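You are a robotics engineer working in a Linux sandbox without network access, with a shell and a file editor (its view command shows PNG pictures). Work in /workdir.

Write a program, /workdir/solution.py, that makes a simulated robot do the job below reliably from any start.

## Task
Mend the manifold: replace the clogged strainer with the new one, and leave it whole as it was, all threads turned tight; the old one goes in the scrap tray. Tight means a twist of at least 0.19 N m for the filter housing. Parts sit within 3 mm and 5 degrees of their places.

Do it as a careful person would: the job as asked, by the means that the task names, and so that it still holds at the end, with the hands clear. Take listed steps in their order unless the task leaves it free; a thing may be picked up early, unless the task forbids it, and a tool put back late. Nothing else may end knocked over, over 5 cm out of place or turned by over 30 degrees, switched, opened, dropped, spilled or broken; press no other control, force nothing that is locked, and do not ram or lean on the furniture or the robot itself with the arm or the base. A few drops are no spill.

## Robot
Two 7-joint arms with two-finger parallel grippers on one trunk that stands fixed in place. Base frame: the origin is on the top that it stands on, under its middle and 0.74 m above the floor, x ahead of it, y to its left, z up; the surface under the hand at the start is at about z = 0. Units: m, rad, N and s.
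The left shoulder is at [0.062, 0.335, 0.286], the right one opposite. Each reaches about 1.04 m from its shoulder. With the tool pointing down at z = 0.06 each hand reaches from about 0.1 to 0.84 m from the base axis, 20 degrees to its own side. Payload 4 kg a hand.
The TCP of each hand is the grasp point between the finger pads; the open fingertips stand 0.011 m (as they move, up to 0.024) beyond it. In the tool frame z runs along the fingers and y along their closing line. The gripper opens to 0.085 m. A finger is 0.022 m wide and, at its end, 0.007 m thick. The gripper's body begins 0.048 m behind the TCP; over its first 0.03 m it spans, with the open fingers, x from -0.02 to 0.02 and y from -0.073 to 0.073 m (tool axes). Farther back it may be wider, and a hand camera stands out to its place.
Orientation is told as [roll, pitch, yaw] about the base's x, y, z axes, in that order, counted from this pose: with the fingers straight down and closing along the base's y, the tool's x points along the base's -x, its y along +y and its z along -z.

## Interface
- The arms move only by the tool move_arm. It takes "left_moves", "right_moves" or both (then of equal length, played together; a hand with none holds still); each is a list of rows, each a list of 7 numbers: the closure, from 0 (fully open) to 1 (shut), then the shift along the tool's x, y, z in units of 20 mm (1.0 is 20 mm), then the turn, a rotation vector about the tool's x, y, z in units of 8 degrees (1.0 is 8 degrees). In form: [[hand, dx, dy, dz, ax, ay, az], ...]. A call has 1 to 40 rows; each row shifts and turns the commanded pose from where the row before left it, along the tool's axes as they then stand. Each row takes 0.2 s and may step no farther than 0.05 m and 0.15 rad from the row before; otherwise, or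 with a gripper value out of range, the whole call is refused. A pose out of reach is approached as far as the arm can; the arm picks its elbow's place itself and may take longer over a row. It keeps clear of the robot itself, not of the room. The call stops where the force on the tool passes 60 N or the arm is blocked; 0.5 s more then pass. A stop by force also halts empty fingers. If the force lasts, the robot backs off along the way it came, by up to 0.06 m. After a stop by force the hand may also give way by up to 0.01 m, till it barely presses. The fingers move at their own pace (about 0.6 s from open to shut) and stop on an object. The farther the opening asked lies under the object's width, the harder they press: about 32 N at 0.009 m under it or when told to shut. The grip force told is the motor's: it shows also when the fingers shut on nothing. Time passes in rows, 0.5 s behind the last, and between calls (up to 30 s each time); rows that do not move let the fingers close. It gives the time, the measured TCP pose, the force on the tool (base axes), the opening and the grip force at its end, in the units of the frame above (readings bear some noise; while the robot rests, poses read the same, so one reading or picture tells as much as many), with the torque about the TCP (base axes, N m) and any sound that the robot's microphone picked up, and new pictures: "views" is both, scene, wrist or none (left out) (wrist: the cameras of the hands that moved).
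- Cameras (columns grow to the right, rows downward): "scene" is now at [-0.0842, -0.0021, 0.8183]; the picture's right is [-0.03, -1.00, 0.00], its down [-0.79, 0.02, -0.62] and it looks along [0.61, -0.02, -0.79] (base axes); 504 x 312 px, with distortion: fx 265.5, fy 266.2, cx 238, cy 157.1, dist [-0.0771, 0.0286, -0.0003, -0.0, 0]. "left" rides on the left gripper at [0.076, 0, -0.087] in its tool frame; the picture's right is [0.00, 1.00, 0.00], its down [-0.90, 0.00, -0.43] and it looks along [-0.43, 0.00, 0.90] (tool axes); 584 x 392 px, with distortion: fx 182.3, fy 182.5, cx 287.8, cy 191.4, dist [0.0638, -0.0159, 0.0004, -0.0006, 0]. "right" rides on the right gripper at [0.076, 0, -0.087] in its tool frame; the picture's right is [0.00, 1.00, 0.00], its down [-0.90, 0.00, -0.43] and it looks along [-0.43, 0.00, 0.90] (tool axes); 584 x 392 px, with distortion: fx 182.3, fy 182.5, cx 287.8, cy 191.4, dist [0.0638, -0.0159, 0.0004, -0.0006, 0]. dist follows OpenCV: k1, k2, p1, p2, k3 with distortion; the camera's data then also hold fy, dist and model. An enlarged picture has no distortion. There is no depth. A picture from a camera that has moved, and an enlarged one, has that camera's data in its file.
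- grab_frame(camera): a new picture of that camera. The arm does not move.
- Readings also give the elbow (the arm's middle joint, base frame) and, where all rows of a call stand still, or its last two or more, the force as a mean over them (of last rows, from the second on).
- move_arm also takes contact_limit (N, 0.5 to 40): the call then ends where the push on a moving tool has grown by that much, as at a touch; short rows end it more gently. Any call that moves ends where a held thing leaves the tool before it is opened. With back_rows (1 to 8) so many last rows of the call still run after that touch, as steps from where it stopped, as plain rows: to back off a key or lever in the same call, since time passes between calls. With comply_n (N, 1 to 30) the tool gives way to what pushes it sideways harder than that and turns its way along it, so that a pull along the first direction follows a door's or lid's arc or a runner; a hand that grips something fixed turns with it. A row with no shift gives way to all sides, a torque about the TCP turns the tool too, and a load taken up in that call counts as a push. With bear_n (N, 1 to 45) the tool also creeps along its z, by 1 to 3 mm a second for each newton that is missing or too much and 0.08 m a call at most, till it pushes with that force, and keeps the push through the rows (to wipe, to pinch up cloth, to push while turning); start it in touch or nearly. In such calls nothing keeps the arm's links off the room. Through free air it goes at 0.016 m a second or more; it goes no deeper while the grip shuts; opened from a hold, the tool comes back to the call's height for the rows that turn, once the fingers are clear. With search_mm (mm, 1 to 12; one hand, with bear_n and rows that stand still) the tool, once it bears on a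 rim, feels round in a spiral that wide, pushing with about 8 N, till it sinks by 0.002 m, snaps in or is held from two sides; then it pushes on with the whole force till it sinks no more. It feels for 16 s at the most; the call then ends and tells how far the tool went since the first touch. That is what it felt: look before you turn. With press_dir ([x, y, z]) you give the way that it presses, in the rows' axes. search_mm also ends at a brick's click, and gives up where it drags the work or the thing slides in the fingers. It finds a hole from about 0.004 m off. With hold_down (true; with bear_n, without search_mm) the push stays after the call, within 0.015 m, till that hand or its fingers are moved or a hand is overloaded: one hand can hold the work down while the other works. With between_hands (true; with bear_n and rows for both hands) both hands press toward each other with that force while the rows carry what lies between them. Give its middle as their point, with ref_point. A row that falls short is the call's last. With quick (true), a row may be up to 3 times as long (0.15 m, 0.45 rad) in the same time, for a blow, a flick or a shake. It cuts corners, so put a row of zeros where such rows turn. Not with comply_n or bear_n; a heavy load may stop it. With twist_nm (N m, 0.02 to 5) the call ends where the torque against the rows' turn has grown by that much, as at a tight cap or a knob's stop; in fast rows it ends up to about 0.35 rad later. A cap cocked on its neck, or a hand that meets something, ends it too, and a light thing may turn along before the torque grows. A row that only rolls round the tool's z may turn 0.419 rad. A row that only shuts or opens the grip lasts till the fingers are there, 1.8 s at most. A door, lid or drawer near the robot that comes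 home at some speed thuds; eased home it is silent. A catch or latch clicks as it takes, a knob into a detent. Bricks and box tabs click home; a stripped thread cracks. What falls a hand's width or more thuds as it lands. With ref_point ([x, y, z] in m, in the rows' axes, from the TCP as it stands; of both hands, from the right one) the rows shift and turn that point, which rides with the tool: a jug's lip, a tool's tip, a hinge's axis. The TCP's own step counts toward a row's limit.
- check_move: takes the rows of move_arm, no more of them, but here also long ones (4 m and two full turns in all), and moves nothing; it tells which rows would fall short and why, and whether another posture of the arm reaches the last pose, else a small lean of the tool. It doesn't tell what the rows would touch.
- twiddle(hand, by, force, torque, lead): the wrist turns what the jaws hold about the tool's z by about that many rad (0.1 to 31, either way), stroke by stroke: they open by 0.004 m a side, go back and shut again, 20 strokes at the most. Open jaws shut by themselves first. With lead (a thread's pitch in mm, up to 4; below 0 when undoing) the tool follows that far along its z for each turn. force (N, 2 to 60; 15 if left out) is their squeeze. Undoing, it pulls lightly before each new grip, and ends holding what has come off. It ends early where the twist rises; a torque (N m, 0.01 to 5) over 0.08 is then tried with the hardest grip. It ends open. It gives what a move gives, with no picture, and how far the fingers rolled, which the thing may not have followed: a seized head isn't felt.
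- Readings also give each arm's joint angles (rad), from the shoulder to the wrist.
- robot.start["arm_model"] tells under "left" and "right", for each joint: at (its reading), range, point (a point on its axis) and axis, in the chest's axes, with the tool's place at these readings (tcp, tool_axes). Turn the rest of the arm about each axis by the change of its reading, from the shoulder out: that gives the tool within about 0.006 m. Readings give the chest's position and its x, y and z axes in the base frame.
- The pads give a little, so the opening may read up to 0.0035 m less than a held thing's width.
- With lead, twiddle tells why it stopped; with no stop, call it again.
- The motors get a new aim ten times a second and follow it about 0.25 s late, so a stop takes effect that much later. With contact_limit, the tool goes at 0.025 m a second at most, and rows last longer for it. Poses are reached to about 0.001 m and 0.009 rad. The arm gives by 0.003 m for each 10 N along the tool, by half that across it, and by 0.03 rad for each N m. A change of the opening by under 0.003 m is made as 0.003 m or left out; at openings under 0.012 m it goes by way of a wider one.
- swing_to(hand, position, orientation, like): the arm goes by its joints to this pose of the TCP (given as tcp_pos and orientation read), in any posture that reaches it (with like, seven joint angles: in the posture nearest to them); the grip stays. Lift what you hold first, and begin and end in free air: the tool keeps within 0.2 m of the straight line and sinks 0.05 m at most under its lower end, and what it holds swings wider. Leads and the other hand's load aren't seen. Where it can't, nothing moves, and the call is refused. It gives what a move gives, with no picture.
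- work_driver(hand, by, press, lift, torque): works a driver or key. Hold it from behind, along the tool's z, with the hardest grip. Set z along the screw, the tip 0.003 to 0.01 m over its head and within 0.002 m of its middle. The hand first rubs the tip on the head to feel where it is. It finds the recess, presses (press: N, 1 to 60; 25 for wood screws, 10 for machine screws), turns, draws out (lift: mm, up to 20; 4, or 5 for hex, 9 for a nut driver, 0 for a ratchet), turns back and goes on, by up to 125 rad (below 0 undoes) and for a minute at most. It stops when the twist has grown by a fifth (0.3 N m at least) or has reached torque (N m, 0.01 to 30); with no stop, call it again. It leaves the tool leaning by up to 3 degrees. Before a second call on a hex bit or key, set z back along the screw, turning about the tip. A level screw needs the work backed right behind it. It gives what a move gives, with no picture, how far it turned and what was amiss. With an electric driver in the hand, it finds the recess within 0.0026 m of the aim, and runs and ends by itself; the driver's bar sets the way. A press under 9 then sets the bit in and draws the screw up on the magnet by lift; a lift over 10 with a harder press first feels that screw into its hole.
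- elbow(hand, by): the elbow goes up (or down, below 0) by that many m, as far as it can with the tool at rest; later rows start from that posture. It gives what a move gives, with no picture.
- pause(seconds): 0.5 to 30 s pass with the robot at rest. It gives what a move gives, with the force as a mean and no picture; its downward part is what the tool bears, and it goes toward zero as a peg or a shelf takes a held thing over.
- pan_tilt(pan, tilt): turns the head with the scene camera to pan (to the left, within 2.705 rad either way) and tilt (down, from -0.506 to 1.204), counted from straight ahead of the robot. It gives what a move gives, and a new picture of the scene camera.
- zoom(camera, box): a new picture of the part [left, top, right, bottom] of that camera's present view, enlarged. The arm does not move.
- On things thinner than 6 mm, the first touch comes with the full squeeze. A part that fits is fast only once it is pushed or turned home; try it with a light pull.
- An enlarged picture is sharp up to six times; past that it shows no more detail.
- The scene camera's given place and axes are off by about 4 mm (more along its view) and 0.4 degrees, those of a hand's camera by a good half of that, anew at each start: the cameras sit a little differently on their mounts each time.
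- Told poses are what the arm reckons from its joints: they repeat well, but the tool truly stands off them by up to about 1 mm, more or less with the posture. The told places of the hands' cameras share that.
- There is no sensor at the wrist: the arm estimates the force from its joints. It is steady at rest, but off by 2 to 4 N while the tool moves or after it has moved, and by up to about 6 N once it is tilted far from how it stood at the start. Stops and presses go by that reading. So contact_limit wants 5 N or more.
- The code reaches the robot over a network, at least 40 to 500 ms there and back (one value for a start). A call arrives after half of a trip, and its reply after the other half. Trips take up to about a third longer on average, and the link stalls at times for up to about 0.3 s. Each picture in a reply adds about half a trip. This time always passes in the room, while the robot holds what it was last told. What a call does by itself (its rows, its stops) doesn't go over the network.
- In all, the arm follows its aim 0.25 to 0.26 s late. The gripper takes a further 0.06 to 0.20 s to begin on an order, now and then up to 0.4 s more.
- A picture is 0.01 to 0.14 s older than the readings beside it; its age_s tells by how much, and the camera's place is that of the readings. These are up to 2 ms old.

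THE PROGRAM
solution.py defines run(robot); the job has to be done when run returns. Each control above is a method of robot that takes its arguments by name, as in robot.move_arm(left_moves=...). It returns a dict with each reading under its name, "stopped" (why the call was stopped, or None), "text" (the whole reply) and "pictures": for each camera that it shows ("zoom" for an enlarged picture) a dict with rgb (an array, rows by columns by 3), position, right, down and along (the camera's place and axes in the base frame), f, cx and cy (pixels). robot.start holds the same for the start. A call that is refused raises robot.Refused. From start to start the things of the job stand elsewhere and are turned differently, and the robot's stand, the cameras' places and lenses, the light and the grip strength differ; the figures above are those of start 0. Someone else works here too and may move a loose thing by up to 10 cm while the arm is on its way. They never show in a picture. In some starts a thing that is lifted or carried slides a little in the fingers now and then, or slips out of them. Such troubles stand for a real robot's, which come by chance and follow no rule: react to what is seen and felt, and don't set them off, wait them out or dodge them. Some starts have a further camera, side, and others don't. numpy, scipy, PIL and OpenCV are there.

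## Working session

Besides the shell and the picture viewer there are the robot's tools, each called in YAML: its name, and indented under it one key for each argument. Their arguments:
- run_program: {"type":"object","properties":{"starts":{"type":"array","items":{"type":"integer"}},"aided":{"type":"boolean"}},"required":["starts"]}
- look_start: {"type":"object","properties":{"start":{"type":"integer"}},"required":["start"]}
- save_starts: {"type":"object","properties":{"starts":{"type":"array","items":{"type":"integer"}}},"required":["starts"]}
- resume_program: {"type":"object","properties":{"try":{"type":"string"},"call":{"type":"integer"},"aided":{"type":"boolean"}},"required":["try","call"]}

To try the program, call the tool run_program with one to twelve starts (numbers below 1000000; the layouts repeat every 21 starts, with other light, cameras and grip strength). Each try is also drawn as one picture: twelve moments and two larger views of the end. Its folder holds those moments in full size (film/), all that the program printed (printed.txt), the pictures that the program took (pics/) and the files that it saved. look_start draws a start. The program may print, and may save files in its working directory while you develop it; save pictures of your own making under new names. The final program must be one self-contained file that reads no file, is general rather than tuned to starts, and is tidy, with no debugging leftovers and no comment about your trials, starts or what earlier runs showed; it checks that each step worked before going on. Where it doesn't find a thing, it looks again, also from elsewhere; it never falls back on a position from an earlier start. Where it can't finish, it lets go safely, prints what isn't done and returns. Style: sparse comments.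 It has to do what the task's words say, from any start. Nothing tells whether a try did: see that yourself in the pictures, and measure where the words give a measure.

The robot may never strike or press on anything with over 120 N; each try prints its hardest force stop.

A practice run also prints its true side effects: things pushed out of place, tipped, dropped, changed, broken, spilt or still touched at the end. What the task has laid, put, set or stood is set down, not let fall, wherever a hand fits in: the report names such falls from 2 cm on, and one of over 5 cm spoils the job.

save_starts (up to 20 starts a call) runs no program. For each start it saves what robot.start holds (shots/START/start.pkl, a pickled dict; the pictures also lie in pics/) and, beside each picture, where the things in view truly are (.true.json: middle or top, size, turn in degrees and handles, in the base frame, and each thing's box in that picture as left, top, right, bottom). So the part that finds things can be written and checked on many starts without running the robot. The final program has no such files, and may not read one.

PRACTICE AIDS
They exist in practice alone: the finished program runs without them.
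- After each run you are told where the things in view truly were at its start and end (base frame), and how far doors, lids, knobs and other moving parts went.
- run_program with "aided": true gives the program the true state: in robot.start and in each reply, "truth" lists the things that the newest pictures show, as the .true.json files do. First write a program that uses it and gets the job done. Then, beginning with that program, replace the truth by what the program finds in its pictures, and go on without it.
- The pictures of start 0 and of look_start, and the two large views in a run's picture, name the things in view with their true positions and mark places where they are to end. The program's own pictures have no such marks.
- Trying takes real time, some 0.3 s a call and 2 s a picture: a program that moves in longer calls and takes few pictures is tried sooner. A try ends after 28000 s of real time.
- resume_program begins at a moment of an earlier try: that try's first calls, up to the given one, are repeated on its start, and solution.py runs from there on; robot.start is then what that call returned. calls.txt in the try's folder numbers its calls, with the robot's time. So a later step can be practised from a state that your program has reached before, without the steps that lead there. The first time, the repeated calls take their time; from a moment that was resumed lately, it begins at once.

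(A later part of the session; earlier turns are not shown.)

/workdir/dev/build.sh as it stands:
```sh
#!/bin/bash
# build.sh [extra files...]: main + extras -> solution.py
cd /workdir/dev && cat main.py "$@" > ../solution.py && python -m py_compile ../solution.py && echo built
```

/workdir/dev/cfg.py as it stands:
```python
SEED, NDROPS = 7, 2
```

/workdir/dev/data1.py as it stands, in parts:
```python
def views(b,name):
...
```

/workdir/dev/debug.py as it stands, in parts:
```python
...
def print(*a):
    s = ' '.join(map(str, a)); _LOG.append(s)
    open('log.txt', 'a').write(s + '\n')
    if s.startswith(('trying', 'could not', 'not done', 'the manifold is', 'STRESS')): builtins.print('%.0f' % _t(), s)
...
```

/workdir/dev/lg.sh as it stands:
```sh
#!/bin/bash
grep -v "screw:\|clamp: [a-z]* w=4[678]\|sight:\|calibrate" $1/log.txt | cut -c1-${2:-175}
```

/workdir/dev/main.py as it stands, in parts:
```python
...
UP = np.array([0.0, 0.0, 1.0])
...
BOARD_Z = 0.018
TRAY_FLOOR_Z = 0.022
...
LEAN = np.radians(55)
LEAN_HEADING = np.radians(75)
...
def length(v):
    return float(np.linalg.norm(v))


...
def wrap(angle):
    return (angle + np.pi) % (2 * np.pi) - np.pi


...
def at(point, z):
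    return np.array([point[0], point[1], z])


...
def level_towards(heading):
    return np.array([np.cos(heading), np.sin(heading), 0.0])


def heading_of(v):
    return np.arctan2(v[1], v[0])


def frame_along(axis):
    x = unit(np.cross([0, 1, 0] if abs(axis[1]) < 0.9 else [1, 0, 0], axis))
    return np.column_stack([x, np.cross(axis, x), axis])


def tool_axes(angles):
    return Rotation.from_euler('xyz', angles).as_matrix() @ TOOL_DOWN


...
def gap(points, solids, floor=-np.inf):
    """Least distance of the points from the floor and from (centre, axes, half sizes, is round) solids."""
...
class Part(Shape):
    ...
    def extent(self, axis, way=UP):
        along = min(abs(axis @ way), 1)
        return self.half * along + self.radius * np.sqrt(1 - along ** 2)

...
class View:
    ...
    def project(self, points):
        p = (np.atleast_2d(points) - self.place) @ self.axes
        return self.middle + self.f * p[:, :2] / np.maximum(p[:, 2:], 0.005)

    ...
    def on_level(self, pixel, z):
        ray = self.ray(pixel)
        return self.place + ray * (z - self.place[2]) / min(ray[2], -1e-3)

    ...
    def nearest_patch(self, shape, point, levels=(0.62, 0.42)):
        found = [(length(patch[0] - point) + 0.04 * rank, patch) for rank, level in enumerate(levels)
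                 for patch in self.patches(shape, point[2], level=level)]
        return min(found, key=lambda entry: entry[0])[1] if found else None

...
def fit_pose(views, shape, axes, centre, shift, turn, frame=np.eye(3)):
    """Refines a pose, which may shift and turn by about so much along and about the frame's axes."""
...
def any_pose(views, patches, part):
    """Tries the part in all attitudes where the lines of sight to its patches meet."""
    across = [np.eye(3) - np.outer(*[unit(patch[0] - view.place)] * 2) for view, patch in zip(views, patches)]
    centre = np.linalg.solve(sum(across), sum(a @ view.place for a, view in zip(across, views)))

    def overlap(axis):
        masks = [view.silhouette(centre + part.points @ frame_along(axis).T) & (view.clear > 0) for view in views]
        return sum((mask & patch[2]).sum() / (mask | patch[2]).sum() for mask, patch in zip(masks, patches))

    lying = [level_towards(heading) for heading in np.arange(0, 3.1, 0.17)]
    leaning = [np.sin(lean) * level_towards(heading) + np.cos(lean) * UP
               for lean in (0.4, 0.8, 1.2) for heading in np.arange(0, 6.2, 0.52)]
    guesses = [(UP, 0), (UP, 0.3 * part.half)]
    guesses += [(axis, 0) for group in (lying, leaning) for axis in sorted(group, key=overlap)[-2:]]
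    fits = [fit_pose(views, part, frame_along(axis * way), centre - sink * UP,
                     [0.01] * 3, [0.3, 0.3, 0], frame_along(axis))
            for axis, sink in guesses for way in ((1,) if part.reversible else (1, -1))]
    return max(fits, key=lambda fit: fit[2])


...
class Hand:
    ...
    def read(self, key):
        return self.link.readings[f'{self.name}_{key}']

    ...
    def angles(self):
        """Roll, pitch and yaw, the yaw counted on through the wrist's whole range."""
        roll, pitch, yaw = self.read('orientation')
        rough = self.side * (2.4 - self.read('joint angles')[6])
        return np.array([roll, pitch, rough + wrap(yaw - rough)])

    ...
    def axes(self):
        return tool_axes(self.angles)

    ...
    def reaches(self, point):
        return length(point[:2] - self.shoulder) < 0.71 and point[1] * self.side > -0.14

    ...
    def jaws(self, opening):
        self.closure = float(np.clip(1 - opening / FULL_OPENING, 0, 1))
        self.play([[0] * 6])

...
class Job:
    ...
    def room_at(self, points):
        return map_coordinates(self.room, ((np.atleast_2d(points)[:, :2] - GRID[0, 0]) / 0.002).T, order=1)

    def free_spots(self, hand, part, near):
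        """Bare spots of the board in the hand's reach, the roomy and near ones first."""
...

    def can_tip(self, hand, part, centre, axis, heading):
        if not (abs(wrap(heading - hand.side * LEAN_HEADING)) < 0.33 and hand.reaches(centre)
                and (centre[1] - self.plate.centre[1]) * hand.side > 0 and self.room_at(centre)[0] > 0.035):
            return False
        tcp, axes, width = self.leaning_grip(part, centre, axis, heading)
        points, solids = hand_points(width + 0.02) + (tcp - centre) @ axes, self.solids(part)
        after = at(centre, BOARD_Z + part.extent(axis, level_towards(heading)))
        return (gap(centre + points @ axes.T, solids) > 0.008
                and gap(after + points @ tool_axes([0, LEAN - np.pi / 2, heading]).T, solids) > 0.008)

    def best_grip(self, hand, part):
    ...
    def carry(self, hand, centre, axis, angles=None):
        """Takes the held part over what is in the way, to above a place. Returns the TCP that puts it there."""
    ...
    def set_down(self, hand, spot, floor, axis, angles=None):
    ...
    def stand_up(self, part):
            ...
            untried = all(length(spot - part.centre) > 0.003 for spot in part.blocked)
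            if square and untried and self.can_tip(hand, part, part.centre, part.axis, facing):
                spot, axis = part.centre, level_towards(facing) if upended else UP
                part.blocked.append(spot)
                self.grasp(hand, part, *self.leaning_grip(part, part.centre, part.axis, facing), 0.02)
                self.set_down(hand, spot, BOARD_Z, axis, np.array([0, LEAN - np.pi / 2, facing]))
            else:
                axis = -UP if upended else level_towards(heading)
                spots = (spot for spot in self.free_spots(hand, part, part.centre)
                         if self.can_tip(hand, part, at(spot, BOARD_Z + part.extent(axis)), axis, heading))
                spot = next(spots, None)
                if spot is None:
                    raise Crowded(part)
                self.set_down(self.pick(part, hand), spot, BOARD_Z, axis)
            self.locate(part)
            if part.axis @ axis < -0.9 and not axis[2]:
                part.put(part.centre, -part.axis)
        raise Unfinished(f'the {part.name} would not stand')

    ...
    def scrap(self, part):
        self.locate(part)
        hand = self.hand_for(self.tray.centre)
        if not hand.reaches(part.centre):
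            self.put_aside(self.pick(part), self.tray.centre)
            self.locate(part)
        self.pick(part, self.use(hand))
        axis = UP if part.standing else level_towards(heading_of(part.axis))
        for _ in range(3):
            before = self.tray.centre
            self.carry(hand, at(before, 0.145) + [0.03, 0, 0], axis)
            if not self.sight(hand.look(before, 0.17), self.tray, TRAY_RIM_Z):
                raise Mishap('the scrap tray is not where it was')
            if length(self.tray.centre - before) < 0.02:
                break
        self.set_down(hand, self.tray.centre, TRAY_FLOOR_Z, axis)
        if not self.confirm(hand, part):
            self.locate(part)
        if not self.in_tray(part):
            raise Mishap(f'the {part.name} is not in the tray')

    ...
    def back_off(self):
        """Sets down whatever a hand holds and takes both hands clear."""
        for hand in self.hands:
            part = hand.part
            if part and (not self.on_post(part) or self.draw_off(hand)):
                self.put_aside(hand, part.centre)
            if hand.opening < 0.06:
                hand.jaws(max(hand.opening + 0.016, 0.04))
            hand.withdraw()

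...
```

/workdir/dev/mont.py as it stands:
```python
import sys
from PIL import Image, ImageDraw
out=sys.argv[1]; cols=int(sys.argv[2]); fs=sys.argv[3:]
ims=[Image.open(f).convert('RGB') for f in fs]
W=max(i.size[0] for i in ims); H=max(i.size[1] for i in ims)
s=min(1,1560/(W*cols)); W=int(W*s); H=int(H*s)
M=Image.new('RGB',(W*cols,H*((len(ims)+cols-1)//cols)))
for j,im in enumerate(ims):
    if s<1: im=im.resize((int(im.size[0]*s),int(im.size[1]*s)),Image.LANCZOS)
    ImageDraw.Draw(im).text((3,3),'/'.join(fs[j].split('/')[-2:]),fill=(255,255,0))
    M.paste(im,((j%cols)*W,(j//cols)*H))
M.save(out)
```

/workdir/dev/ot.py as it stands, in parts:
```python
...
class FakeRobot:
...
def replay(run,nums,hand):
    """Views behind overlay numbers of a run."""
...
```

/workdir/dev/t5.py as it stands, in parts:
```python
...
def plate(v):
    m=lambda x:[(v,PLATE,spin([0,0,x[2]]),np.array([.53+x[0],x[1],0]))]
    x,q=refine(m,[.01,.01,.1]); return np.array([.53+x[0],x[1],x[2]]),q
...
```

View /workdir/runs/026_start27/film.png

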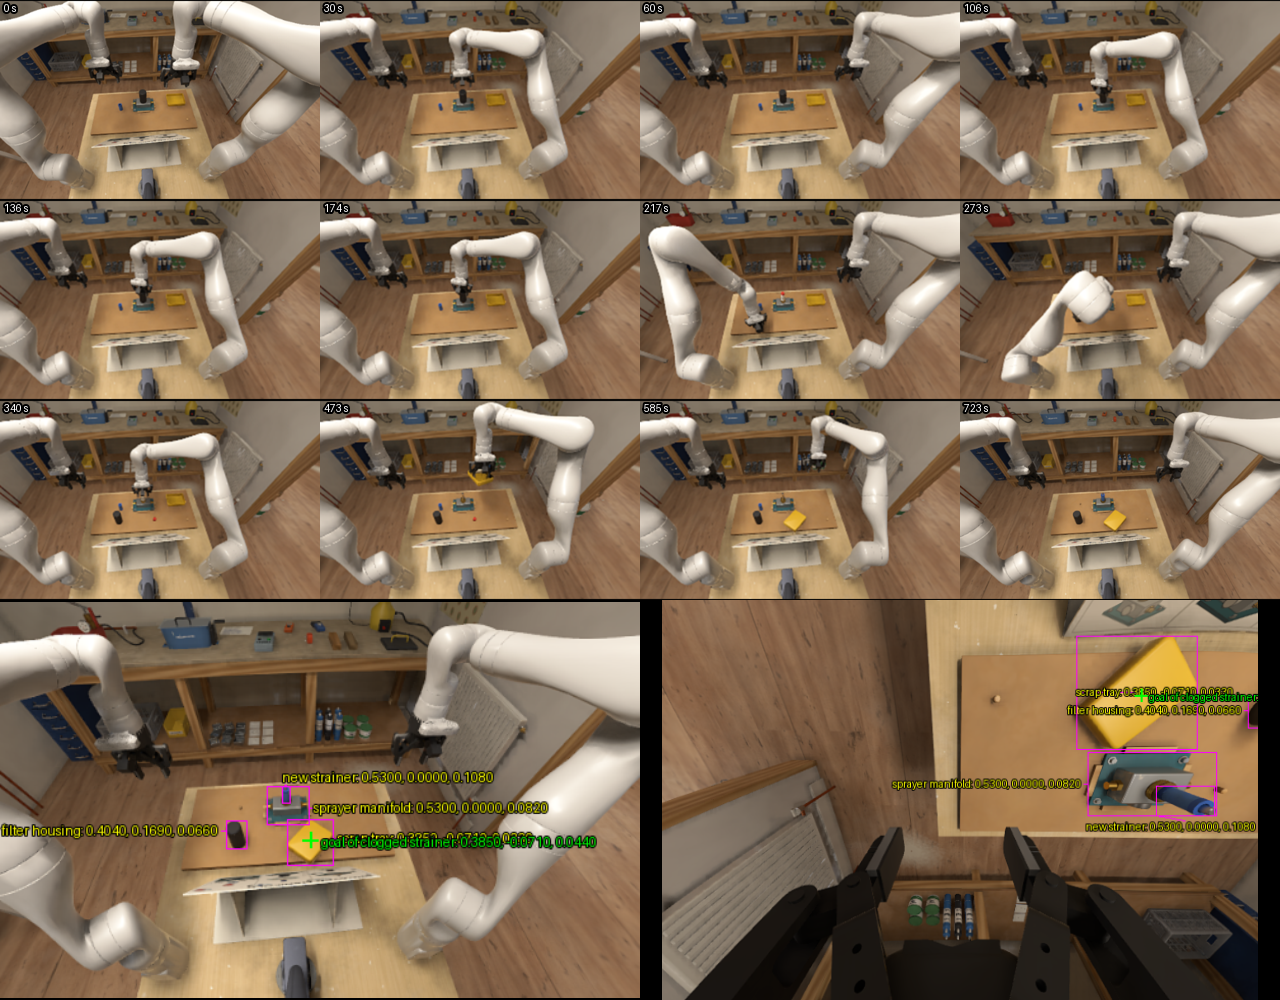

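```bash
cd /workdir; dev/lg.sh runs/026_start2 200 | sed -n '/STRESS drop ret/,$p' | head -80; echo; dev/lg.sh runs/026_start1 200 | sed -n '/STRESS drop hous/,$p' | head -40; echo;  dev/lg.sh runs/026_start6 200 | sed -n '/STRESS drop clog/,$p' | head -14
```

```text
STRESS drop retainer [527.9  -2.6 173.7]
trying again: the retainer slipped out of the fingers
 234.2 confirm: False retainer c=[529.9   1.3 143. ] ax=[0.0, 0.0, 1.0] q=0.00 #21
 237.8 study: True retainer c=[ 440.4 -134.    26. ] ax=[0.0, -0.0, -1.0] guess [527.9  -2.6 143. ] q=0.62 #23 | err [-0.6  2.   0. ] tilt 180
 237.8 best_grip: tcp [ 440.4 -134.    44.2] ang [  0.    0.  -22.5] w 24 m 26
 244.6 confirm: True retainer c=[ 441.  -134.3   26. ] ax=[0.0, 0.0, -1.0] q=0.57 #24 | err [-0.   1.7  0. ] tilt 180
 249.7 clamp: right w=23.2 gf=33 load=[ 0.3 -0.  17.4] F=[0.1, 0.9, 0.6]
 252.4 check_hold: ok last fit [-0.3  1.1 18.4] tilt 179.8 model [ 0.3 -0.  17.4] q=1.05 #25 | err [-0.7  0.4 -0.2] tilt 180
 255.0 check_hold: ok last fit [-0.3  0.9 18.1] tilt 179.8 model [ 0.3 -0.  17.4] q=1.01 #26 | err [ 0.2  1.  -0.8] tilt 180
 261.7 glide: stop pos [ 440.9 -280.2   43.3] F=[-0.2, -1.4, 0.8]
 262.8 glide: stop pos [ 441.1 -280.2   43.3] F=[1.5, -0.1, 0.2]
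 262.8 feel: True pos [ 441.1 -280.2   43.3] foot 17.9 F=[1.5, -0.1, 0.2] snd=popthud
 269.8 study: True retainer c=[ 442.3 -279.2   26. ] ax=[0.0, 0.0, -1.0] guess [ 440.8 -280.1   30. ] q=0.98 #28 | err [1.3 1.8 0. ] tilt 180
 269.8 best_grip: tcp [ 442.3 -279.2   44.2] ang [0. 0. 0.] w 24 m 26
 275.1 confirm: True retainer c=[ 441.3 -279.4   26. ] ax=[0.0, 0.0, -1.0] q=1.00 #29 | err [0.3 1.6 0. ] tilt 180
 279.8 clamp: right w=24.1 gf=34 load=[-0.2  0.  17.3] F=[0.6, 0.3, 1.4]
 281.3 check_hold: ok last fit [-0.3  1.1 17.8] tilt 179.9 model [-0.2  0.  17.3] q=1.05 #30 | err [-0.   0.9 -0.5] tilt 178
 282.4 check_hold: ok last fit [-0.1  0.8 17.5] tilt 179.9 model [-0.2  0.  17.3] q=1.05 #31 | err [ 0.7  0.8 -0.4] tilt 178
 285.2 glide: stop pos [ 440.1 -280.2   43.1] F=[0.9, 0.6, -0.2]
 286.3 glide: stop pos [ 440.2 -280.2   43. ] F=[0.6, 1.7, 1.9]
 286.3 feel: True pos [ 440.2 -280.2   43. ] foot 17.7 F=[0.6, 1.7, 1.9] snd=popthud
 293.2 study: True retainer c=[ 441.1 -279.2   26. ] ax=[0.0, 0.0, -1.0] guess [ 440.4 -280.2   30. ] q=0.89 #33 | err [1.1 0.8 0. ] tilt 180
 293.2 best_grip: tcp [ 441.1 -279.2   44.2] ang [0. 0. 0.] w 24 m 26
 298.5 confirm: True retainer c=[ 440.1 -279.1   26. ] ax=[0.0, 0.0, -1.0] q=1.00 #34 | err [0.1 0.9 0. ] tilt 180
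 303.7 clamp: right w=23.5 gf=34 load=[-0.1  0.  18.3] F=[-0.5, 0.5, 1.0]
 305.2 check_hold: ok last fit [-0.2  0.6 18.6] tilt 179.9 model [-0.1  0.  18.3] q=1.05 #35 | err [ 0.3  0.3 -0.5] tilt 179
 306.3 check_hold: ok last fit [-0.8  0.8 18.9] tilt 179.9 model [-0.1  0.  18.3] q=1.02 #36 | err [-0.2  0.2 -0.7] tilt 179
 309.2 glide: stop pos [ 440.  -279.7   44. ] F=[1.4, 1.3, 1.0]
 310.3 glide: stop pos [ 440.2 -279.8   43.9] F=[0.4, 0.9, 1.6]
 310.3 feel: True pos [ 440.2 -279.8   43.9] foot 17.6 F=[0.4, 0.9, 1.6] snd=popthud
 316.9 study: True retainer c=[ 441.2 -279.    26. ] ax=[0.0, 0.0, -1.0] guess [ 440.3 -279.8   30. ] q=0.98 #38 | err [1.2 1.  0. ] tilt 180
 316.9 best_grip: tcp [ 441.2 -279.    44.2] ang [0. 0. 0.] w 24 m 26
 322.4 confirm: True retainer c=[ 440.4 -279.1   26. ] ax=[0.0, 0.0, -1.0] q=1.00 #39 | err [0.4 0.9 0. ] tilt 180
 327.1 clamp: right w=23.5 gf=34 load=[-0.5  0.  18.5] F=[1.4, -0.3, -0.9]
 328.7 check_hold: ok last fit [ 0.2  1.  18.8] tilt 179.9 model [-0.5  0.  18.5] q=1.02 #40 | err [ 1.9 -0.1 -0.7] tilt 179
 329.8 check_hold: ok last fit [ 0.6  0.9 19. ] tilt 179.9 model [-0.5  0.  18.5] q=1.04 #41 | err [ 2.   0.8 -0.6] tilt 179
 332.6 glide: stop pos [ 439.1 -280.1   44.1] F=[0.8, -1.0, 0.3]
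 333.7 glide: stop pos [ 440.  -280.3   43.9] F=[0.1, 0.8, 1.0]
 333.7 feel: True pos [ 440.  -280.3   43.9] foot 17.4 F=[0.1, 0.8, 1.0] snd=popthud
 340.3 study: True retainer c=[ 440.  -279.3   26. ] ax=[0.0, 0.0, -1.0] guess [ 440.5 -280.3   30. ] q=0.98 #43 | err [1.  1.7 0. ] tilt 180
 340.3 best_grip: tcp [ 440.  -279.3   44.2] ang [0. 0. 0.] w 24 m 26
 345.7 confirm: True retainer c=[ 439.3 -279.5   26. ] ax=[0.0, 0.0, -1.0] q=1.00 #44 | err [0.3 1.5 0. ] tilt 180
 350.4 clamp: right w=23.5 gf=34 load=[ 0.2 -0.  18.2] F=[1.8, 1.4, 1.5]
 351.9 check_hold: ok last fit [ 0.1  0.8 18.6] tilt 179.9 model [ 0.2 -0.  18.2] q=1.05 #45 | err [ 0.5  1.  -0.6] tilt 178
 353.0 check_hold: ok last fit [-0.   0.7 18.8] tilt 179.9 model [ 0.2 -0.  18.2] q=1.04 #46 | err [ 0.2  0.2 -0.7] tilt 178
 355.9 glide: stop pos [ 440.7 -278.9   43.8] F=[0.4, 0.4, 1.3]
 357.0 glide: stop pos [ 440.9 -279.3   43.8] F=[1.6, 1.3, 2.5]
 357.0 feel: True pos [ 440.9 -279.3   43.8] foot 17.6 F=[1.6, 1.3, 2.5] snd=popthud
 363.7 study: True retainer c=[ 441.4 -278.3   26. ] ax=[0.0, 0.0, -1.0] guess [ 440.6 -279.3   30. ] q=0.99 #48 | err [1.4 1.7 0. ] tilt 180
 363.7 best_grip: tcp [ 441.4 -278.3   44.2] ang [0. 0. 0.] w 24 m 26
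 369.1 confirm: False retainer c=[ 441.4 -278.3   26. ] ax=[0.0, 0.0, -1.0] q=0.00 #49
trying again: the retainer is not where it was
 377.0 study: True retainer c=[ 436.9 -219.9   26. ] ax=[-0.0, -0.0, -1.0] guess [ 441.4 -278.3   30. ] q=0.97 #51 | err [0.9 1.1 0. ] tilt 180
 377.0 best_grip: tcp [ 436.9 -219.9   44.2] ang [0. 0. 0.] w 24 m 26
 382.4 confirm: True retainer c=[ 435.9 -220.1   26. ] ax=[0.0, 0.0, -1.0] q=1.00 #52 | err [-0.1  0.9  0. ] tilt 180
 387.1 clamp: right w=23.2 gf=34 load=[-0.  -0.  18.3] F=[1.4, 0.1, -0.2]
 388.5 check_hold: ok last fit [-0.2  0.9 19.1] tilt 179.9 model [-0.  -0.  18.3] q=1.04 #53 | err [-0.1  0.9 -0. ] tilt 180
 390.2 check_hold: ok last fit [ 0.1  0.9 18.9] tilt 179.9 model [-0.  -0.  18.3] q=1.04 #54 | err [ 0.5  0.2 -0.6] tilt 180
 393.1 glide: stop pos [ 439.5 -279.7   44.3] F=[1.3, -0.1, 0.4]
 394.1 glide: stop pos [ 439.4 -279.8   44.3] F=[1.1, 0.3, 0.7]
 394.1 feel: True pos [ 439.4 -279.8   44.3] foot 18.0 F=[1.1, 0.3, 0.7] snd=popthud
 400.7 study: True retainer c=[ 440.1 -278.8   26. ] ax=[0.0, 0.0, -1.0] guess [ 439.4 -279.8   30. ] q=0.98 #56 | err [1.1 1.2 0. ] tilt 180
 400.7 best_grip: tcp [ 440.1 -278.8   44.2] ang [0. 0. 0.] w 24 m 26
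 405.9 confirm: True retainer c=[ 439.2 -279.1   26. ] ax=[0.0, 0.0, -1.0] q=1.00 #57 | err [0.2 0.9 0. ] tilt 180
 412.6 clamp: right w=23.2 gf=34 load=[-0.3  0.  17.4] F=[1.2, 0.2, -0.7]
 414.0 check_hold: ok last fit [-0.3  1.  18.4] tilt 179.9 model [-0.3  0.  17.4] q=1.03 #58 | err [0.7 0.6 0.3] tilt 180
 415.2 check_hold: ok last fit [-0.1  1.1 18.1] tilt 179.9 model [-0.3  0.  17.4] q=1.04 #59 | err [ 0.8  0.7 -0.1] tilt 180
 418.0 glide: stop pos [ 439.7 -280.    43.4] F=[-0.7, 1.0, 1.1]
 419.1 glide: stop pos [ 439.7 -280.1   43.4] F=[-0.9, 0.4, -0.8]
 419.1 feel: True pos [ 439.7 -280.1   43.4] foot 18.0 F=[-0.9, 0.4, -0.8] snd=popthud
 425.7 study: True retainer c=[ 440.1 -279.2   26. ] ax=[-0.0, 0.0, -1.0] guess [ 439.9 -280.1   30. ] q=0.75 #61 | err [1.1 1.8 0. ] tilt 180
 425.7 best_grip: tcp [ 440.1 -279.2   44.2] ang [0. 0. 0.] w 24 m 26
 431.7 confirm: True retainer c=[ 439.7 -279.2   26. ] ax=[0.0, 0.0, -1.0] q=1.00 #62 | err [0.7 1.8 0. ] tilt 180
 436.9 clamp: right w=23.2 gf=34 load=[ 0.1  0.  17.8] F=[1.8, 1.6, 1.6]
 438.3 check_hold: ok last fit [-0.   0.9 18.3] tilt -179.7 model [ 0.1  0.  17.8] q=1.04 #63 | err [ 0.9  0.5 -0.5] tilt 180
 439.4 check_hold: ok last fit [-0.   1.  18.5] tilt -179.7 model [ 0.1  0.  17.8] q=1.03 #64 | err [ 1.   0.4 -0.9] tilt 180
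 442.3 glide: stop pos [ 440.3 -280.2   43.6] F=[1.0, 1.5, 1.5]
 443.4 glide: stop pos [ 440.3 -280.4   43.6] F=[0.4, 0.7, 0.3]
 443.4 feel: True pos [ 440.3 -280.4   43.6] foot 17.8 F=[0.4, 0.7, 0.3] snd=popthud
 450.0 study: True retainer c=[ 441.4 -279.7   26. ] ax=[0.0, 0.0, -1.0] guess [ 440.3 -280.4   30. ] q=0.75 #66 | err [1.4 1.3 0. ] tilt 180

STRESS drop housing [497.3 -21.8 218.2]
trying again: the housing slipped out of the fingers
 531.9 study: False housing c=[497.3 -21.8 218.2] ax=[-0.0, -0.0, 1.0] guess [497.3 -21.8  42.2] q=0.20 #55
 545.0 study: False housing c=[497.3 -21.8 218.2] ax=[-0.0, -0.0, 1.0] guess [335.8 143.8  42.2] q=0.46 #57
 555.6 study: False housing c=[497.3 -21.8 218.2] ax=[-0.0, -0.0, 1.0] guess [336.1 141.   42.2] q=0.51 #59
 565.7 study: False housing c=[497.3 -21.8 218.2] ax=[-0.0, -0.0, 1.0] guess [553.3  15.6  42.2] q=0.51 #59
 583.0 study: False housing c=[497.3 -21.8 218.2] ax=[-0.0, -0.0, 1.0] guess [ 697.4 -177.    42.2] q=0.51 #59
 592.6 study: False housing c=[497.3 -21.8 218.2] ax=[-0.0, -0.0, 1.0] guess [301.9 131.   42.2] q=0.47 #61
could not screw the housing tight: the housing was not found
not done: screw the housing tight

STRESS drop clogged strainer [533.7 -18.3 194.1]
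trying again: the clogged strainer slipped out of the fingers
 252.8 study: False clogged strainer c=[533.7 -18.3 194.1] ax=[-0.0, 0.0, 1.0] guess [533.7 -18.3  30.8] q=0.44 #26
 260.6 study: False clogged strainer c=[533.7 -18.3 194.1] ax=[-0.0, 0.0, 1.0] guess [ 454.3 -367.    30.8] q=0.38 #28
 264.9 study: False clogged strainer c=[533.7 -18.3 194.1] ax=[-0.0, 0.0, 1.0] guess [381.1 -59.6  30.8] q=0.38 #28
 278.7 study: False clogged strainer c=[533.7 -18.3 194.1] ax=[-0.0, 0.0, 1.0] guess [ 658.4 -118.7   30.8] q=0.74 #30
 287.8 study: False clogged strainer c=[533.7 -18.3 194.1] ax=[-0.0, 0.0, 1.0] guess [397.4 -15.7  30.8] q=0.00 #32
 292.4 study: False clogged strainer c=[533.7 -18.3 194.1] ax=[-0.0, 0.0, 1.0] guess [ 447.6 -373.5   30.8] q=0.43 #34
 300.1 study: False clogged strainer c=[533.7 -18.3 194.1] ax=[-0.0, 0.0, 1.0] guess [259.4 146.8  30.8] q=0.43 #36
 309.5 study: False clogged strainer c=[533.7 -18.3 194.1] ax=[-0.0, 0.0, 1.0] guess [660.1 -81.9  30.8] q=0.62 #38
 317.4 study: False clogged strainer c=[533.7 -18.3 194.1] ax=[-0.0, 0.0, 1.0] guess [560.9   8.2  30.8] q=0.54 #40
 326.6 study: True clogged strainer c=[ 673.3 -126.2   17.5] ax=[-0.02, 1.0, 0.0] guess [530.8  66.7  30.8] q=0.53 #42
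 331.6 best_grip: tcp [ 673.3 -126.2   27.5] ang [0.  0.  1.2] w 55 m 26
 339.0 confirm: False clogged strainer c=[ 673.3 -126.2   17.5] ax=[-0.02, 1.0, 0.0] q=0.39 #43
```

```bash
cd /workdir; r=runs/026_start1; python dev/mont.py m0.png 4 $r/d054* $r/d055* $r/d056* $r/d057* $r/d058* $r/d059* $r/d060* $r/d061*; cat dev/ot.py; cat dev/v7.py
```

```text
import sys,json,glob,pickle,numpy as np,cv2
sys.path.insert(0,'/workdir/dev')
import main as M
from main import *
np.set_printoptions(precision=3,suppress=True,linewidth=200)
def pic(path):
    d=json.load(open(path[:-4]+'.json')); d['rgb']=cv2.imread(path)[:,:,::-1].copy(); return d
def sheet(ims,cols,name):
    s=1560/cols/584 if cols>2 else 1
    ims=[cv2.resize(i,(int(584*s),int(392*s)),interpolation=cv2.INTER_AREA) for i in ims]
    while len(ims)%cols: ims.append(ims[0]*0)
    cv2.imwrite(name,np.vstack([np.hstack(ims[i:i+cols]) for i in range(0,len(ims),cols)])[:,:,::-1])
class FakeRobot:
    class Refused(Exception): pass
    start=pickle.load(open(sorted(glob.glob('/workdir/shots/*/start.pkl'))[0],'rb'))
import re,os
def replay(run,nums,hand):
    """Views behind overlay numbers of a run."""
    R='/workdir/runs/%s/'%run; fs=sorted(glob.glob(R+'pics/*_zoom.png'))
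    small=[cv2.resize(cv2.imread(f),(73,49),interpolation=cv2.INTER_AREA).astype(int) for f in fs]
    m=[l for l in open(R+'log.txt') if 'calibrate: True '+hand in l][0]
    t,r=[np.array(re.search(k+r'=\[(.*?)\]',m)[1].split(),float) for k in (' t',' r')]
    err=np.r_[t/1000,np.radians(r/10)]
    b=View(pic(fs[0 if hand=='left' else 5]),None,np.zeros(6)).board
    out=[]
    for n in nums:
        o=cv2.resize(cv2.imread(glob.glob(R+'d%03d_*'%n)[0]),(73,49),interpolation=cv2.INTER_AREA).astype(int)
        out.append(View(pic(fs[int(np.argmin([np.abs(o-s).mean() for s in small]))]),b,err))
    return out
from ot import *
J=Job(FakeRobot())
for run,nums in (('020_start5',(25,26)),('020_start5',(30,31)),('020_start5',(33,34)),('020_start12',(25,26)),('020_start12',(30,31))):
    vs=replay(run,nums,'right'); g=np.array([.29,-.11,.042])
    for lv in ((0.62,0.42),(0.78,),(0.85,)):
        ps=[v.nearest_patch(J.housing,g,lv) for v in vs]
        if not all(ps): print(run,nums,lv,'none'); continue
        ax,c,q=any_pose(vs,ps,J.housing); print(run,nums,lv,ax[:,2],c*1000,'%.2f'%q)
```

View /workdir/m0.png

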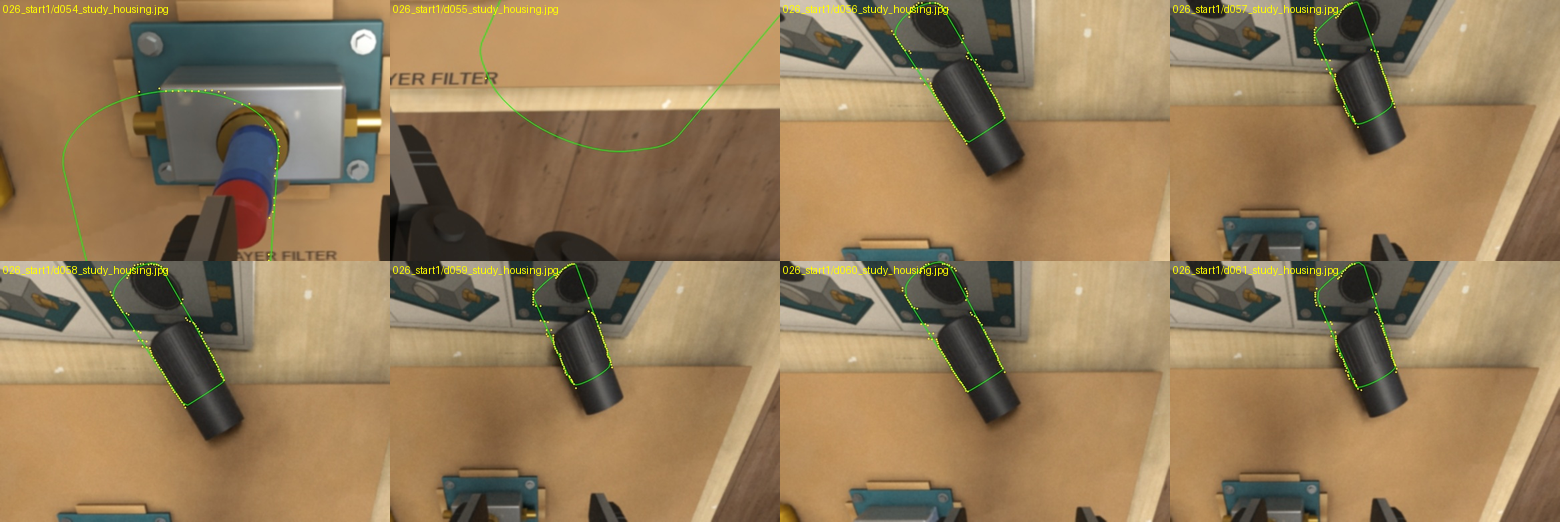

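```bash
cd /workdir; python - <<'E'
import glob,re
n=0;tot=0
for f in sorted(glob.glob('runs/0*/log.txt')):
    L=open(f).read().split('\n'); tot+=1
    for i,l in enumerate(L):
        if 'slipped out' in l and not any('STRESS drop' in x for x in L[max(0,i-4):i]):
            n+=1
            prev=[x for x in L[max(0,i-3):i] if 'screw' not in x][-1:]
            nxt=[x for x in L[i+1:i+6] if 'study' in x or 'confirm' in x][:1]
            print(f.split('/')[1], l[18:-26], '|', prev[0][7:70] if prev else '', '|', re.sub(r'guess.*?\]','',nxt[0][7:])[:90] if nxt else '')
print(n,tot)
E
```

```text
017_start1 housing  | clamp: right w=47.7 gf=28 load=[ 0.   0.  27.9] F=[0.2, 0.4, 1. | study: True housing c=[401.3 -88.2  66. ] ax=[-0.0, -0.0, 1.0]  q=0.94 #51 | err [ 0.3 -0.
019_start3 housing  | check_hold: ok last fit [-8.9 -2.  32.3] tilt 31.5 model [-0.4  | study: False housing c=[427.3 -71.1 219.8] ax=[-0.0, -0.0, 1.0]  q=0.25 #52
019_start4 housing  | clamp: right w=47.5 gf=30 load=[ 0.1 -0.  27.1] F=[-1.1, -0.9,  | study: False housing c=[389.7 -58.4  66. ] ax=[-0.0, -0.0, 1.0]  q=0.93 #50
020_start12 housing  | clamp: right w=46.5 gf=39 load=[-23.7  -0.   23. ] F=[0.3, -1.5 | study: True housing c=[ 297.4 -122.6   24.2] ax=[-0.02, -1.0, 0.0]  q=0.61 #31 | err [ 1.4
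020_start12 housing  | glide: stop pos [399.9 -94.1  74.1] F=[0.3, -1.6, 9.3] | study: True housing c=[ 396.4 -117.6   42.2] ax=[-0.24, 0.97, -0.0]  q=0.99 #37 | err [1.4
020_start3 housing  | check_hold: ok last fit [-1.2  0.8 25.1] tilt -88.8 model [-0.3 | study: True housing c=[ 356.6 -135.7   42.2] ax=[0.99, -0.11, -0.0]  q=1.00 #31 | err [ 0.
020_start3 housing  | clamp: right w=47.3 gf=42 load=[14.8 -0.  22.3] F=[-1.4, 0.2, - | study: True housing c=[ 402.  -144.    42.2] ax=[0.21, -0.98, 0.0]  q=0.99 #39 | err [1.  
020_start3 new strainer  | clamp: left w=25.2 gf=42 load=[-0.4  0.  25.8] F=[-1.4, -0.4, 1 | study: True new strainer c=[470.2 193.3  45.5] ax=[0.0, -0.0, 1.0]  q=0.95 #66 | err [ 1.2
020_start8 retainer  | check_hold: ok last fit [ 0.5  0.3 22.6] tilt 35.1 model [-0.6  | study: True retainer c=[ 438.3 -293.    26. ] ax=[-0.0, 0.0, 1.0]  q=0.99 #71 | err [1.3 0
020_start8 clogged strainer  | check_hold: ok last fit [ 0.1  0.6 26.5] tilt 0.1 model [-0.  - | confirm: False clogged strainer c=[530.3   0.8 107.5] ax=[0.0, 0.0, 1.0] q=0.14 #75
021_start12 housing  | clamp: right w=46.8 gf=39 load=[ 0.6  0.  21.8] F=[0.6, -1.2, 2 | study: True housing c=[ 289.9 -106.8   24.2] ax=[0.04, 1.0, 0.0]  q=0.81 #30 | err [0.9 0.
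022_start25 housing  | clamp: right w=47.7 gf=29 load=[ 0.2  0.  27. ] F=[-2.2, 0.9, 1 | study: True housing c=[ 401.4 -137.2   66. ] ax=[0.0, -0.0, 1.0]  q=0.96 #63 | err [ 1.4 -
022_start26 retainer  | check_hold: ok last fit [-0.4 -0.2 18.6] tilt 0.1 model [-0.4 - | study: True retainer c=[ 421.5 -164.3   26. ] ax=[-0.0, 0.0, 1.0]  q=1.00 #22 | err [ 0.5 
022_start26 new strainer  | check_hold: ok last fit [-1.4 -0.6 27.1] tilt 0.8 model [-0.5 - | study: True new strainer c=[620.6 158.4  45.5] ax=[0.0, 0.0, 1.0]  q=0.96 #42 | err [ 0.6 
022_start26 new strainer  | clamp: left w=25.7 gf=42 load=[ 0.4 -0.  26. ] F=[-0.3, 1.8, -0 | study: True new strainer c=[620.  157.5  45.5] ax=[0.0, -0.0, 1.0]  q=0.94 #45 | err [ 0. 
022_start30 new strainer  | clamp: left w=25.7 gf=42 load=[-0.3  0.  25.3] F=[0.8, 0.0, 0.4 | study: True new strainer c=[435.6 106.5  45.5] ax=[0.0, -0.0, 1.0]  q=0.96 #130 | err [ 0.
022_start31 housing  | feel: False pos [530.2   0.8 168.1] foot 91.9 F=[-1.4, 0.9, -1. | study: True housing c=[531.5   7.4 129.2] ax=[0.01, 0.05, 1.0]  q=0.96 #15 | err [0.5 0.4 
026_start10 housing  | feel: False pos [529.7   0.9 168.8] foot 92.7 F=[-0.1, -0.2, -4 | study: True housing c=[530.4   1.1 123. ] ax=[0.0, -0.0, 1.0]  q=0.89 #15 | err [0.4 0.1 0
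026_start33 retainer  | check_hold: ok last fit [-0.7  0.5 17. ] tilt 0.1 model [-0.1   | study: True retainer c=[470.8 -15.1  34. ] ax=[-0.0, -0.0, 1.0]  q=1.00 #56 | err [-0.2 -0
026_start4 housing  | again: the housing has slid to the fingertips | study: True housing c=[ 421.6 -114.2   42.2] ax=[-0.51, -0.86, -0.0]  q=0.91 #60 | err [1.
026_start4 housing  | check_hold: ok last fit [-6.   0.2 32.5] tilt 92.7 model [-5.9  | study: True housing c=[404.7 -55.9  42.2] ax=[0.26, -0.97, -0.0]  q=1.00 #66 | err [1.7 1.
21 86
```

```bash
cd /workdir; cp dev/main.py dev/main_v25.py; python - <<'E'
p='dev/main.py'; s=open(p).read()
def rep(a,b):
    global s
    assert s.count(a)==1,(s.count(a),a)
    s=s.replace(a,b)
rep('''    def can_tip(self, hand, part, centre, axis, heading):
        if not (abs(wrap(heading - hand.side * LEAN_HEADING)) < 0.33 and hand.reaches(centre)
                and (centre[1] - self.plate.centre[1]) * hand.side > 0 and self.room_at(centre)[0] > 0.035):
            return False
''','''    def can_tip(self, hand, part, centre, axis, heading, spare=0.0):
        if not (abs(wrap(heading - hand.side * LEAN_HEADING)) < 0.33 and hand.reaches(centre + [spare, 0, 0])
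                and (centre[1] - self.plate.centre[1]) * hand.side > 0 and self.room_at(centre)[0] > 0.033 + spare):
            return False
''')
rep('''        return (gap(centre + points @ axes.T, solids) > 0.008
                and gap(after + points @ tool_axes([0, LEAN - np.pi / 2, heading]).T, solids) > 0.008)
''','''        swung = after + points @ tool_axes([0, LEAN - np.pi / 2, heading]).T
        return gap(np.vstack([centre + points @ axes.T, swung]), solids) > 0.005 + spare
''')
rep('''                spots = (spot for spot in self.free_spots(hand, part, part.centre)
                         if self.can_tip(hand, part, at(spot, BOARD_Z + part.extent(axis)), axis, heading))
''','''                spots = (spot for spare in (0.008, 0.003) for spot in self.free_spots(hand, part, part.centre)
                         if self.can_tip(hand, part, at(spot, BOARD_Z + part.extent(axis)), axis, heading, spare))
''')
rep('''        axis = UP if part.standing else level_towards(heading_of(part.axis))
        for _ in range(3):
            before = self.tray.centre
            self.carry(hand, at(before, 0.145) + [0.03, 0, 0], axis)
''','''        standing = part.standing

        def axis():
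            # Down in the tray the fingers have room to open only along its length.
            yaw = hand.side * ((hand.side * heading_of(self.tray.axes[:, 0]) + 0.3) % np.pi - 0.3)
            return UP if standing else level_towards(heading_of(part.axis) + yaw - hand.angles[2])

        for _ in range(3):
            before = self.tray.centre
            self.carry(hand, at(before, 0.145) + [0.03, 0, 0], axis())
''')
rep('''        self.set_down(hand, self.tray.centre, TRAY_FLOOR_Z, axis)
''','''        self.set_down(hand, self.tray.centre, TRAY_FLOOR_Z, axis())
''')
rep('''            if hand.opening < 0.06:
                hand.jaws(max(hand.opening + 0.016, 0.04))
''','''            if hand.closure == 1:
                hand.jaws(max(hand.opening + 0.016, 0.04))
''')
rep('''    guesses = [(UP, 0), (UP, 0.3 * part.half)]
    guesses += [(axis, 0) for group in (lying, leaning) for axis in sorted(group, key=overlap)[-2:]]
    fits = [fit_pose(views, part, frame_along(axis * way), centre - sink * UP,
                     [0.01] * 3, [0.3, 0.3, 0], frame_along(axis))
            for axis, sink in guesses for way in ((1,) if part.reversible else (1, -1))]
    return max(fits, key=lambda fit: fit[2])
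''','''    best = best_of([(UP, centre), (UP, centre - UP * 0.3 * part.half)]
                   + [(axis, centre) for group in (lying, leaning) for axis in sorted(group, key=overlap)[-2:]])
    if best[2] < 0.8 and part.colour == 'black':
        # A dark patch may have run together with shade or print, and be too long.
        axis = level_towards(heading_of(best[0][:, 2]))
        low = views[0].on_level(views[0].project(best[1])[0], BOARD_Z + part.radius)
        best = best_of([(axis, low + axis * share * part.half) for share in (-1.2, -0.6, 0, 0.6, 1.2)], best)
    return best
''')
rep('''    lying = [level_towards(heading) for heading in np.arange(0, 3.1, 0.17)]
''','''    def best_of(guesses, *earlier):
        fits = [fit_pose(views, part, frame_along(axis * way), place, [0.01] * 3, [0.3, 0.3, 0], frame_along(axis))
                for axis, place in guesses for way in ((1,) if part.reversible else (1, -1))]
        return max(*earlier, *fits, key=lambda fit: fit[2])

    lying = [level_towards(heading) for heading in np.arange(0, 3.1, 0.17)]
''')
open(p,'w').write(s)
E
awk 'length>120{print FILENAME": "FNR": "length}' dev/main.py
cat > dev/v8.py <<'E'
from ot import *
import time
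J=Job(FakeRobot())
for run,nums,hand,g in (('026_start1',(56,57),'left',(.335,.143)),('026_start1',(58,59),'left',(.335,.143)),('026_start1',(60,61),'left',(.335,.143)),('020_start5',(25,26),'right',(.29,-.11)),('020_start5',(30,31),'right',(.29,-.11)),('020_start12',(25,26),'right',(.29,-.11)),('020_start12',(30,31),'right',(.29,-.11))):
    vs=replay(run,nums,hand); g=np.array([*g,.042])
    ps=[v.nearest_patch(J.housing,g) for v in vs]
    if not all(ps): print(run,nums,'none'); continue
    t=time.time(); ax,c,q=any_pose(vs,ps,J.housing); print(run,nums,ax[:,2],c*1000,'%.2f'%q,'%.1fs'%(time.time()-t))
E
cd dev; python v8.py
```

```text
026_start1 (56, 57) [-0.875 -0.477 -0.079] [322.52  135.801  40.618] 0.93 1.2s
026_start1 (58, 59) [-0.876 -0.476 -0.08 ] [322.664 135.973  41.405] 0.94 1.2s
026_start1 (60, 61) [-0.879 -0.476 -0.039] [322.378 135.83   40.671] 0.92 1.1s
020_start5 (25, 26) [0.012 1.    0.007] [ 293.423 -112.058   21.848] 0.76 1.3s
020_start5 (30, 31) [0.013 1.    0.01 ] [ 293.547 -112.037   22.126] 0.83 1.3s
020_start12 (25, 26) [-0.015  0.98  -0.196] [297.9   -95.886  56.157] 0.56 1.3s
020_start12 (30, 31) [-0.023 -0.999  0.034] [ 297.436 -122.631   22.323] 0.60 1.3s
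```

```bash
cd /workdir; dev/build.sh debug.py cfg.py stress.py
```

```text
built
```

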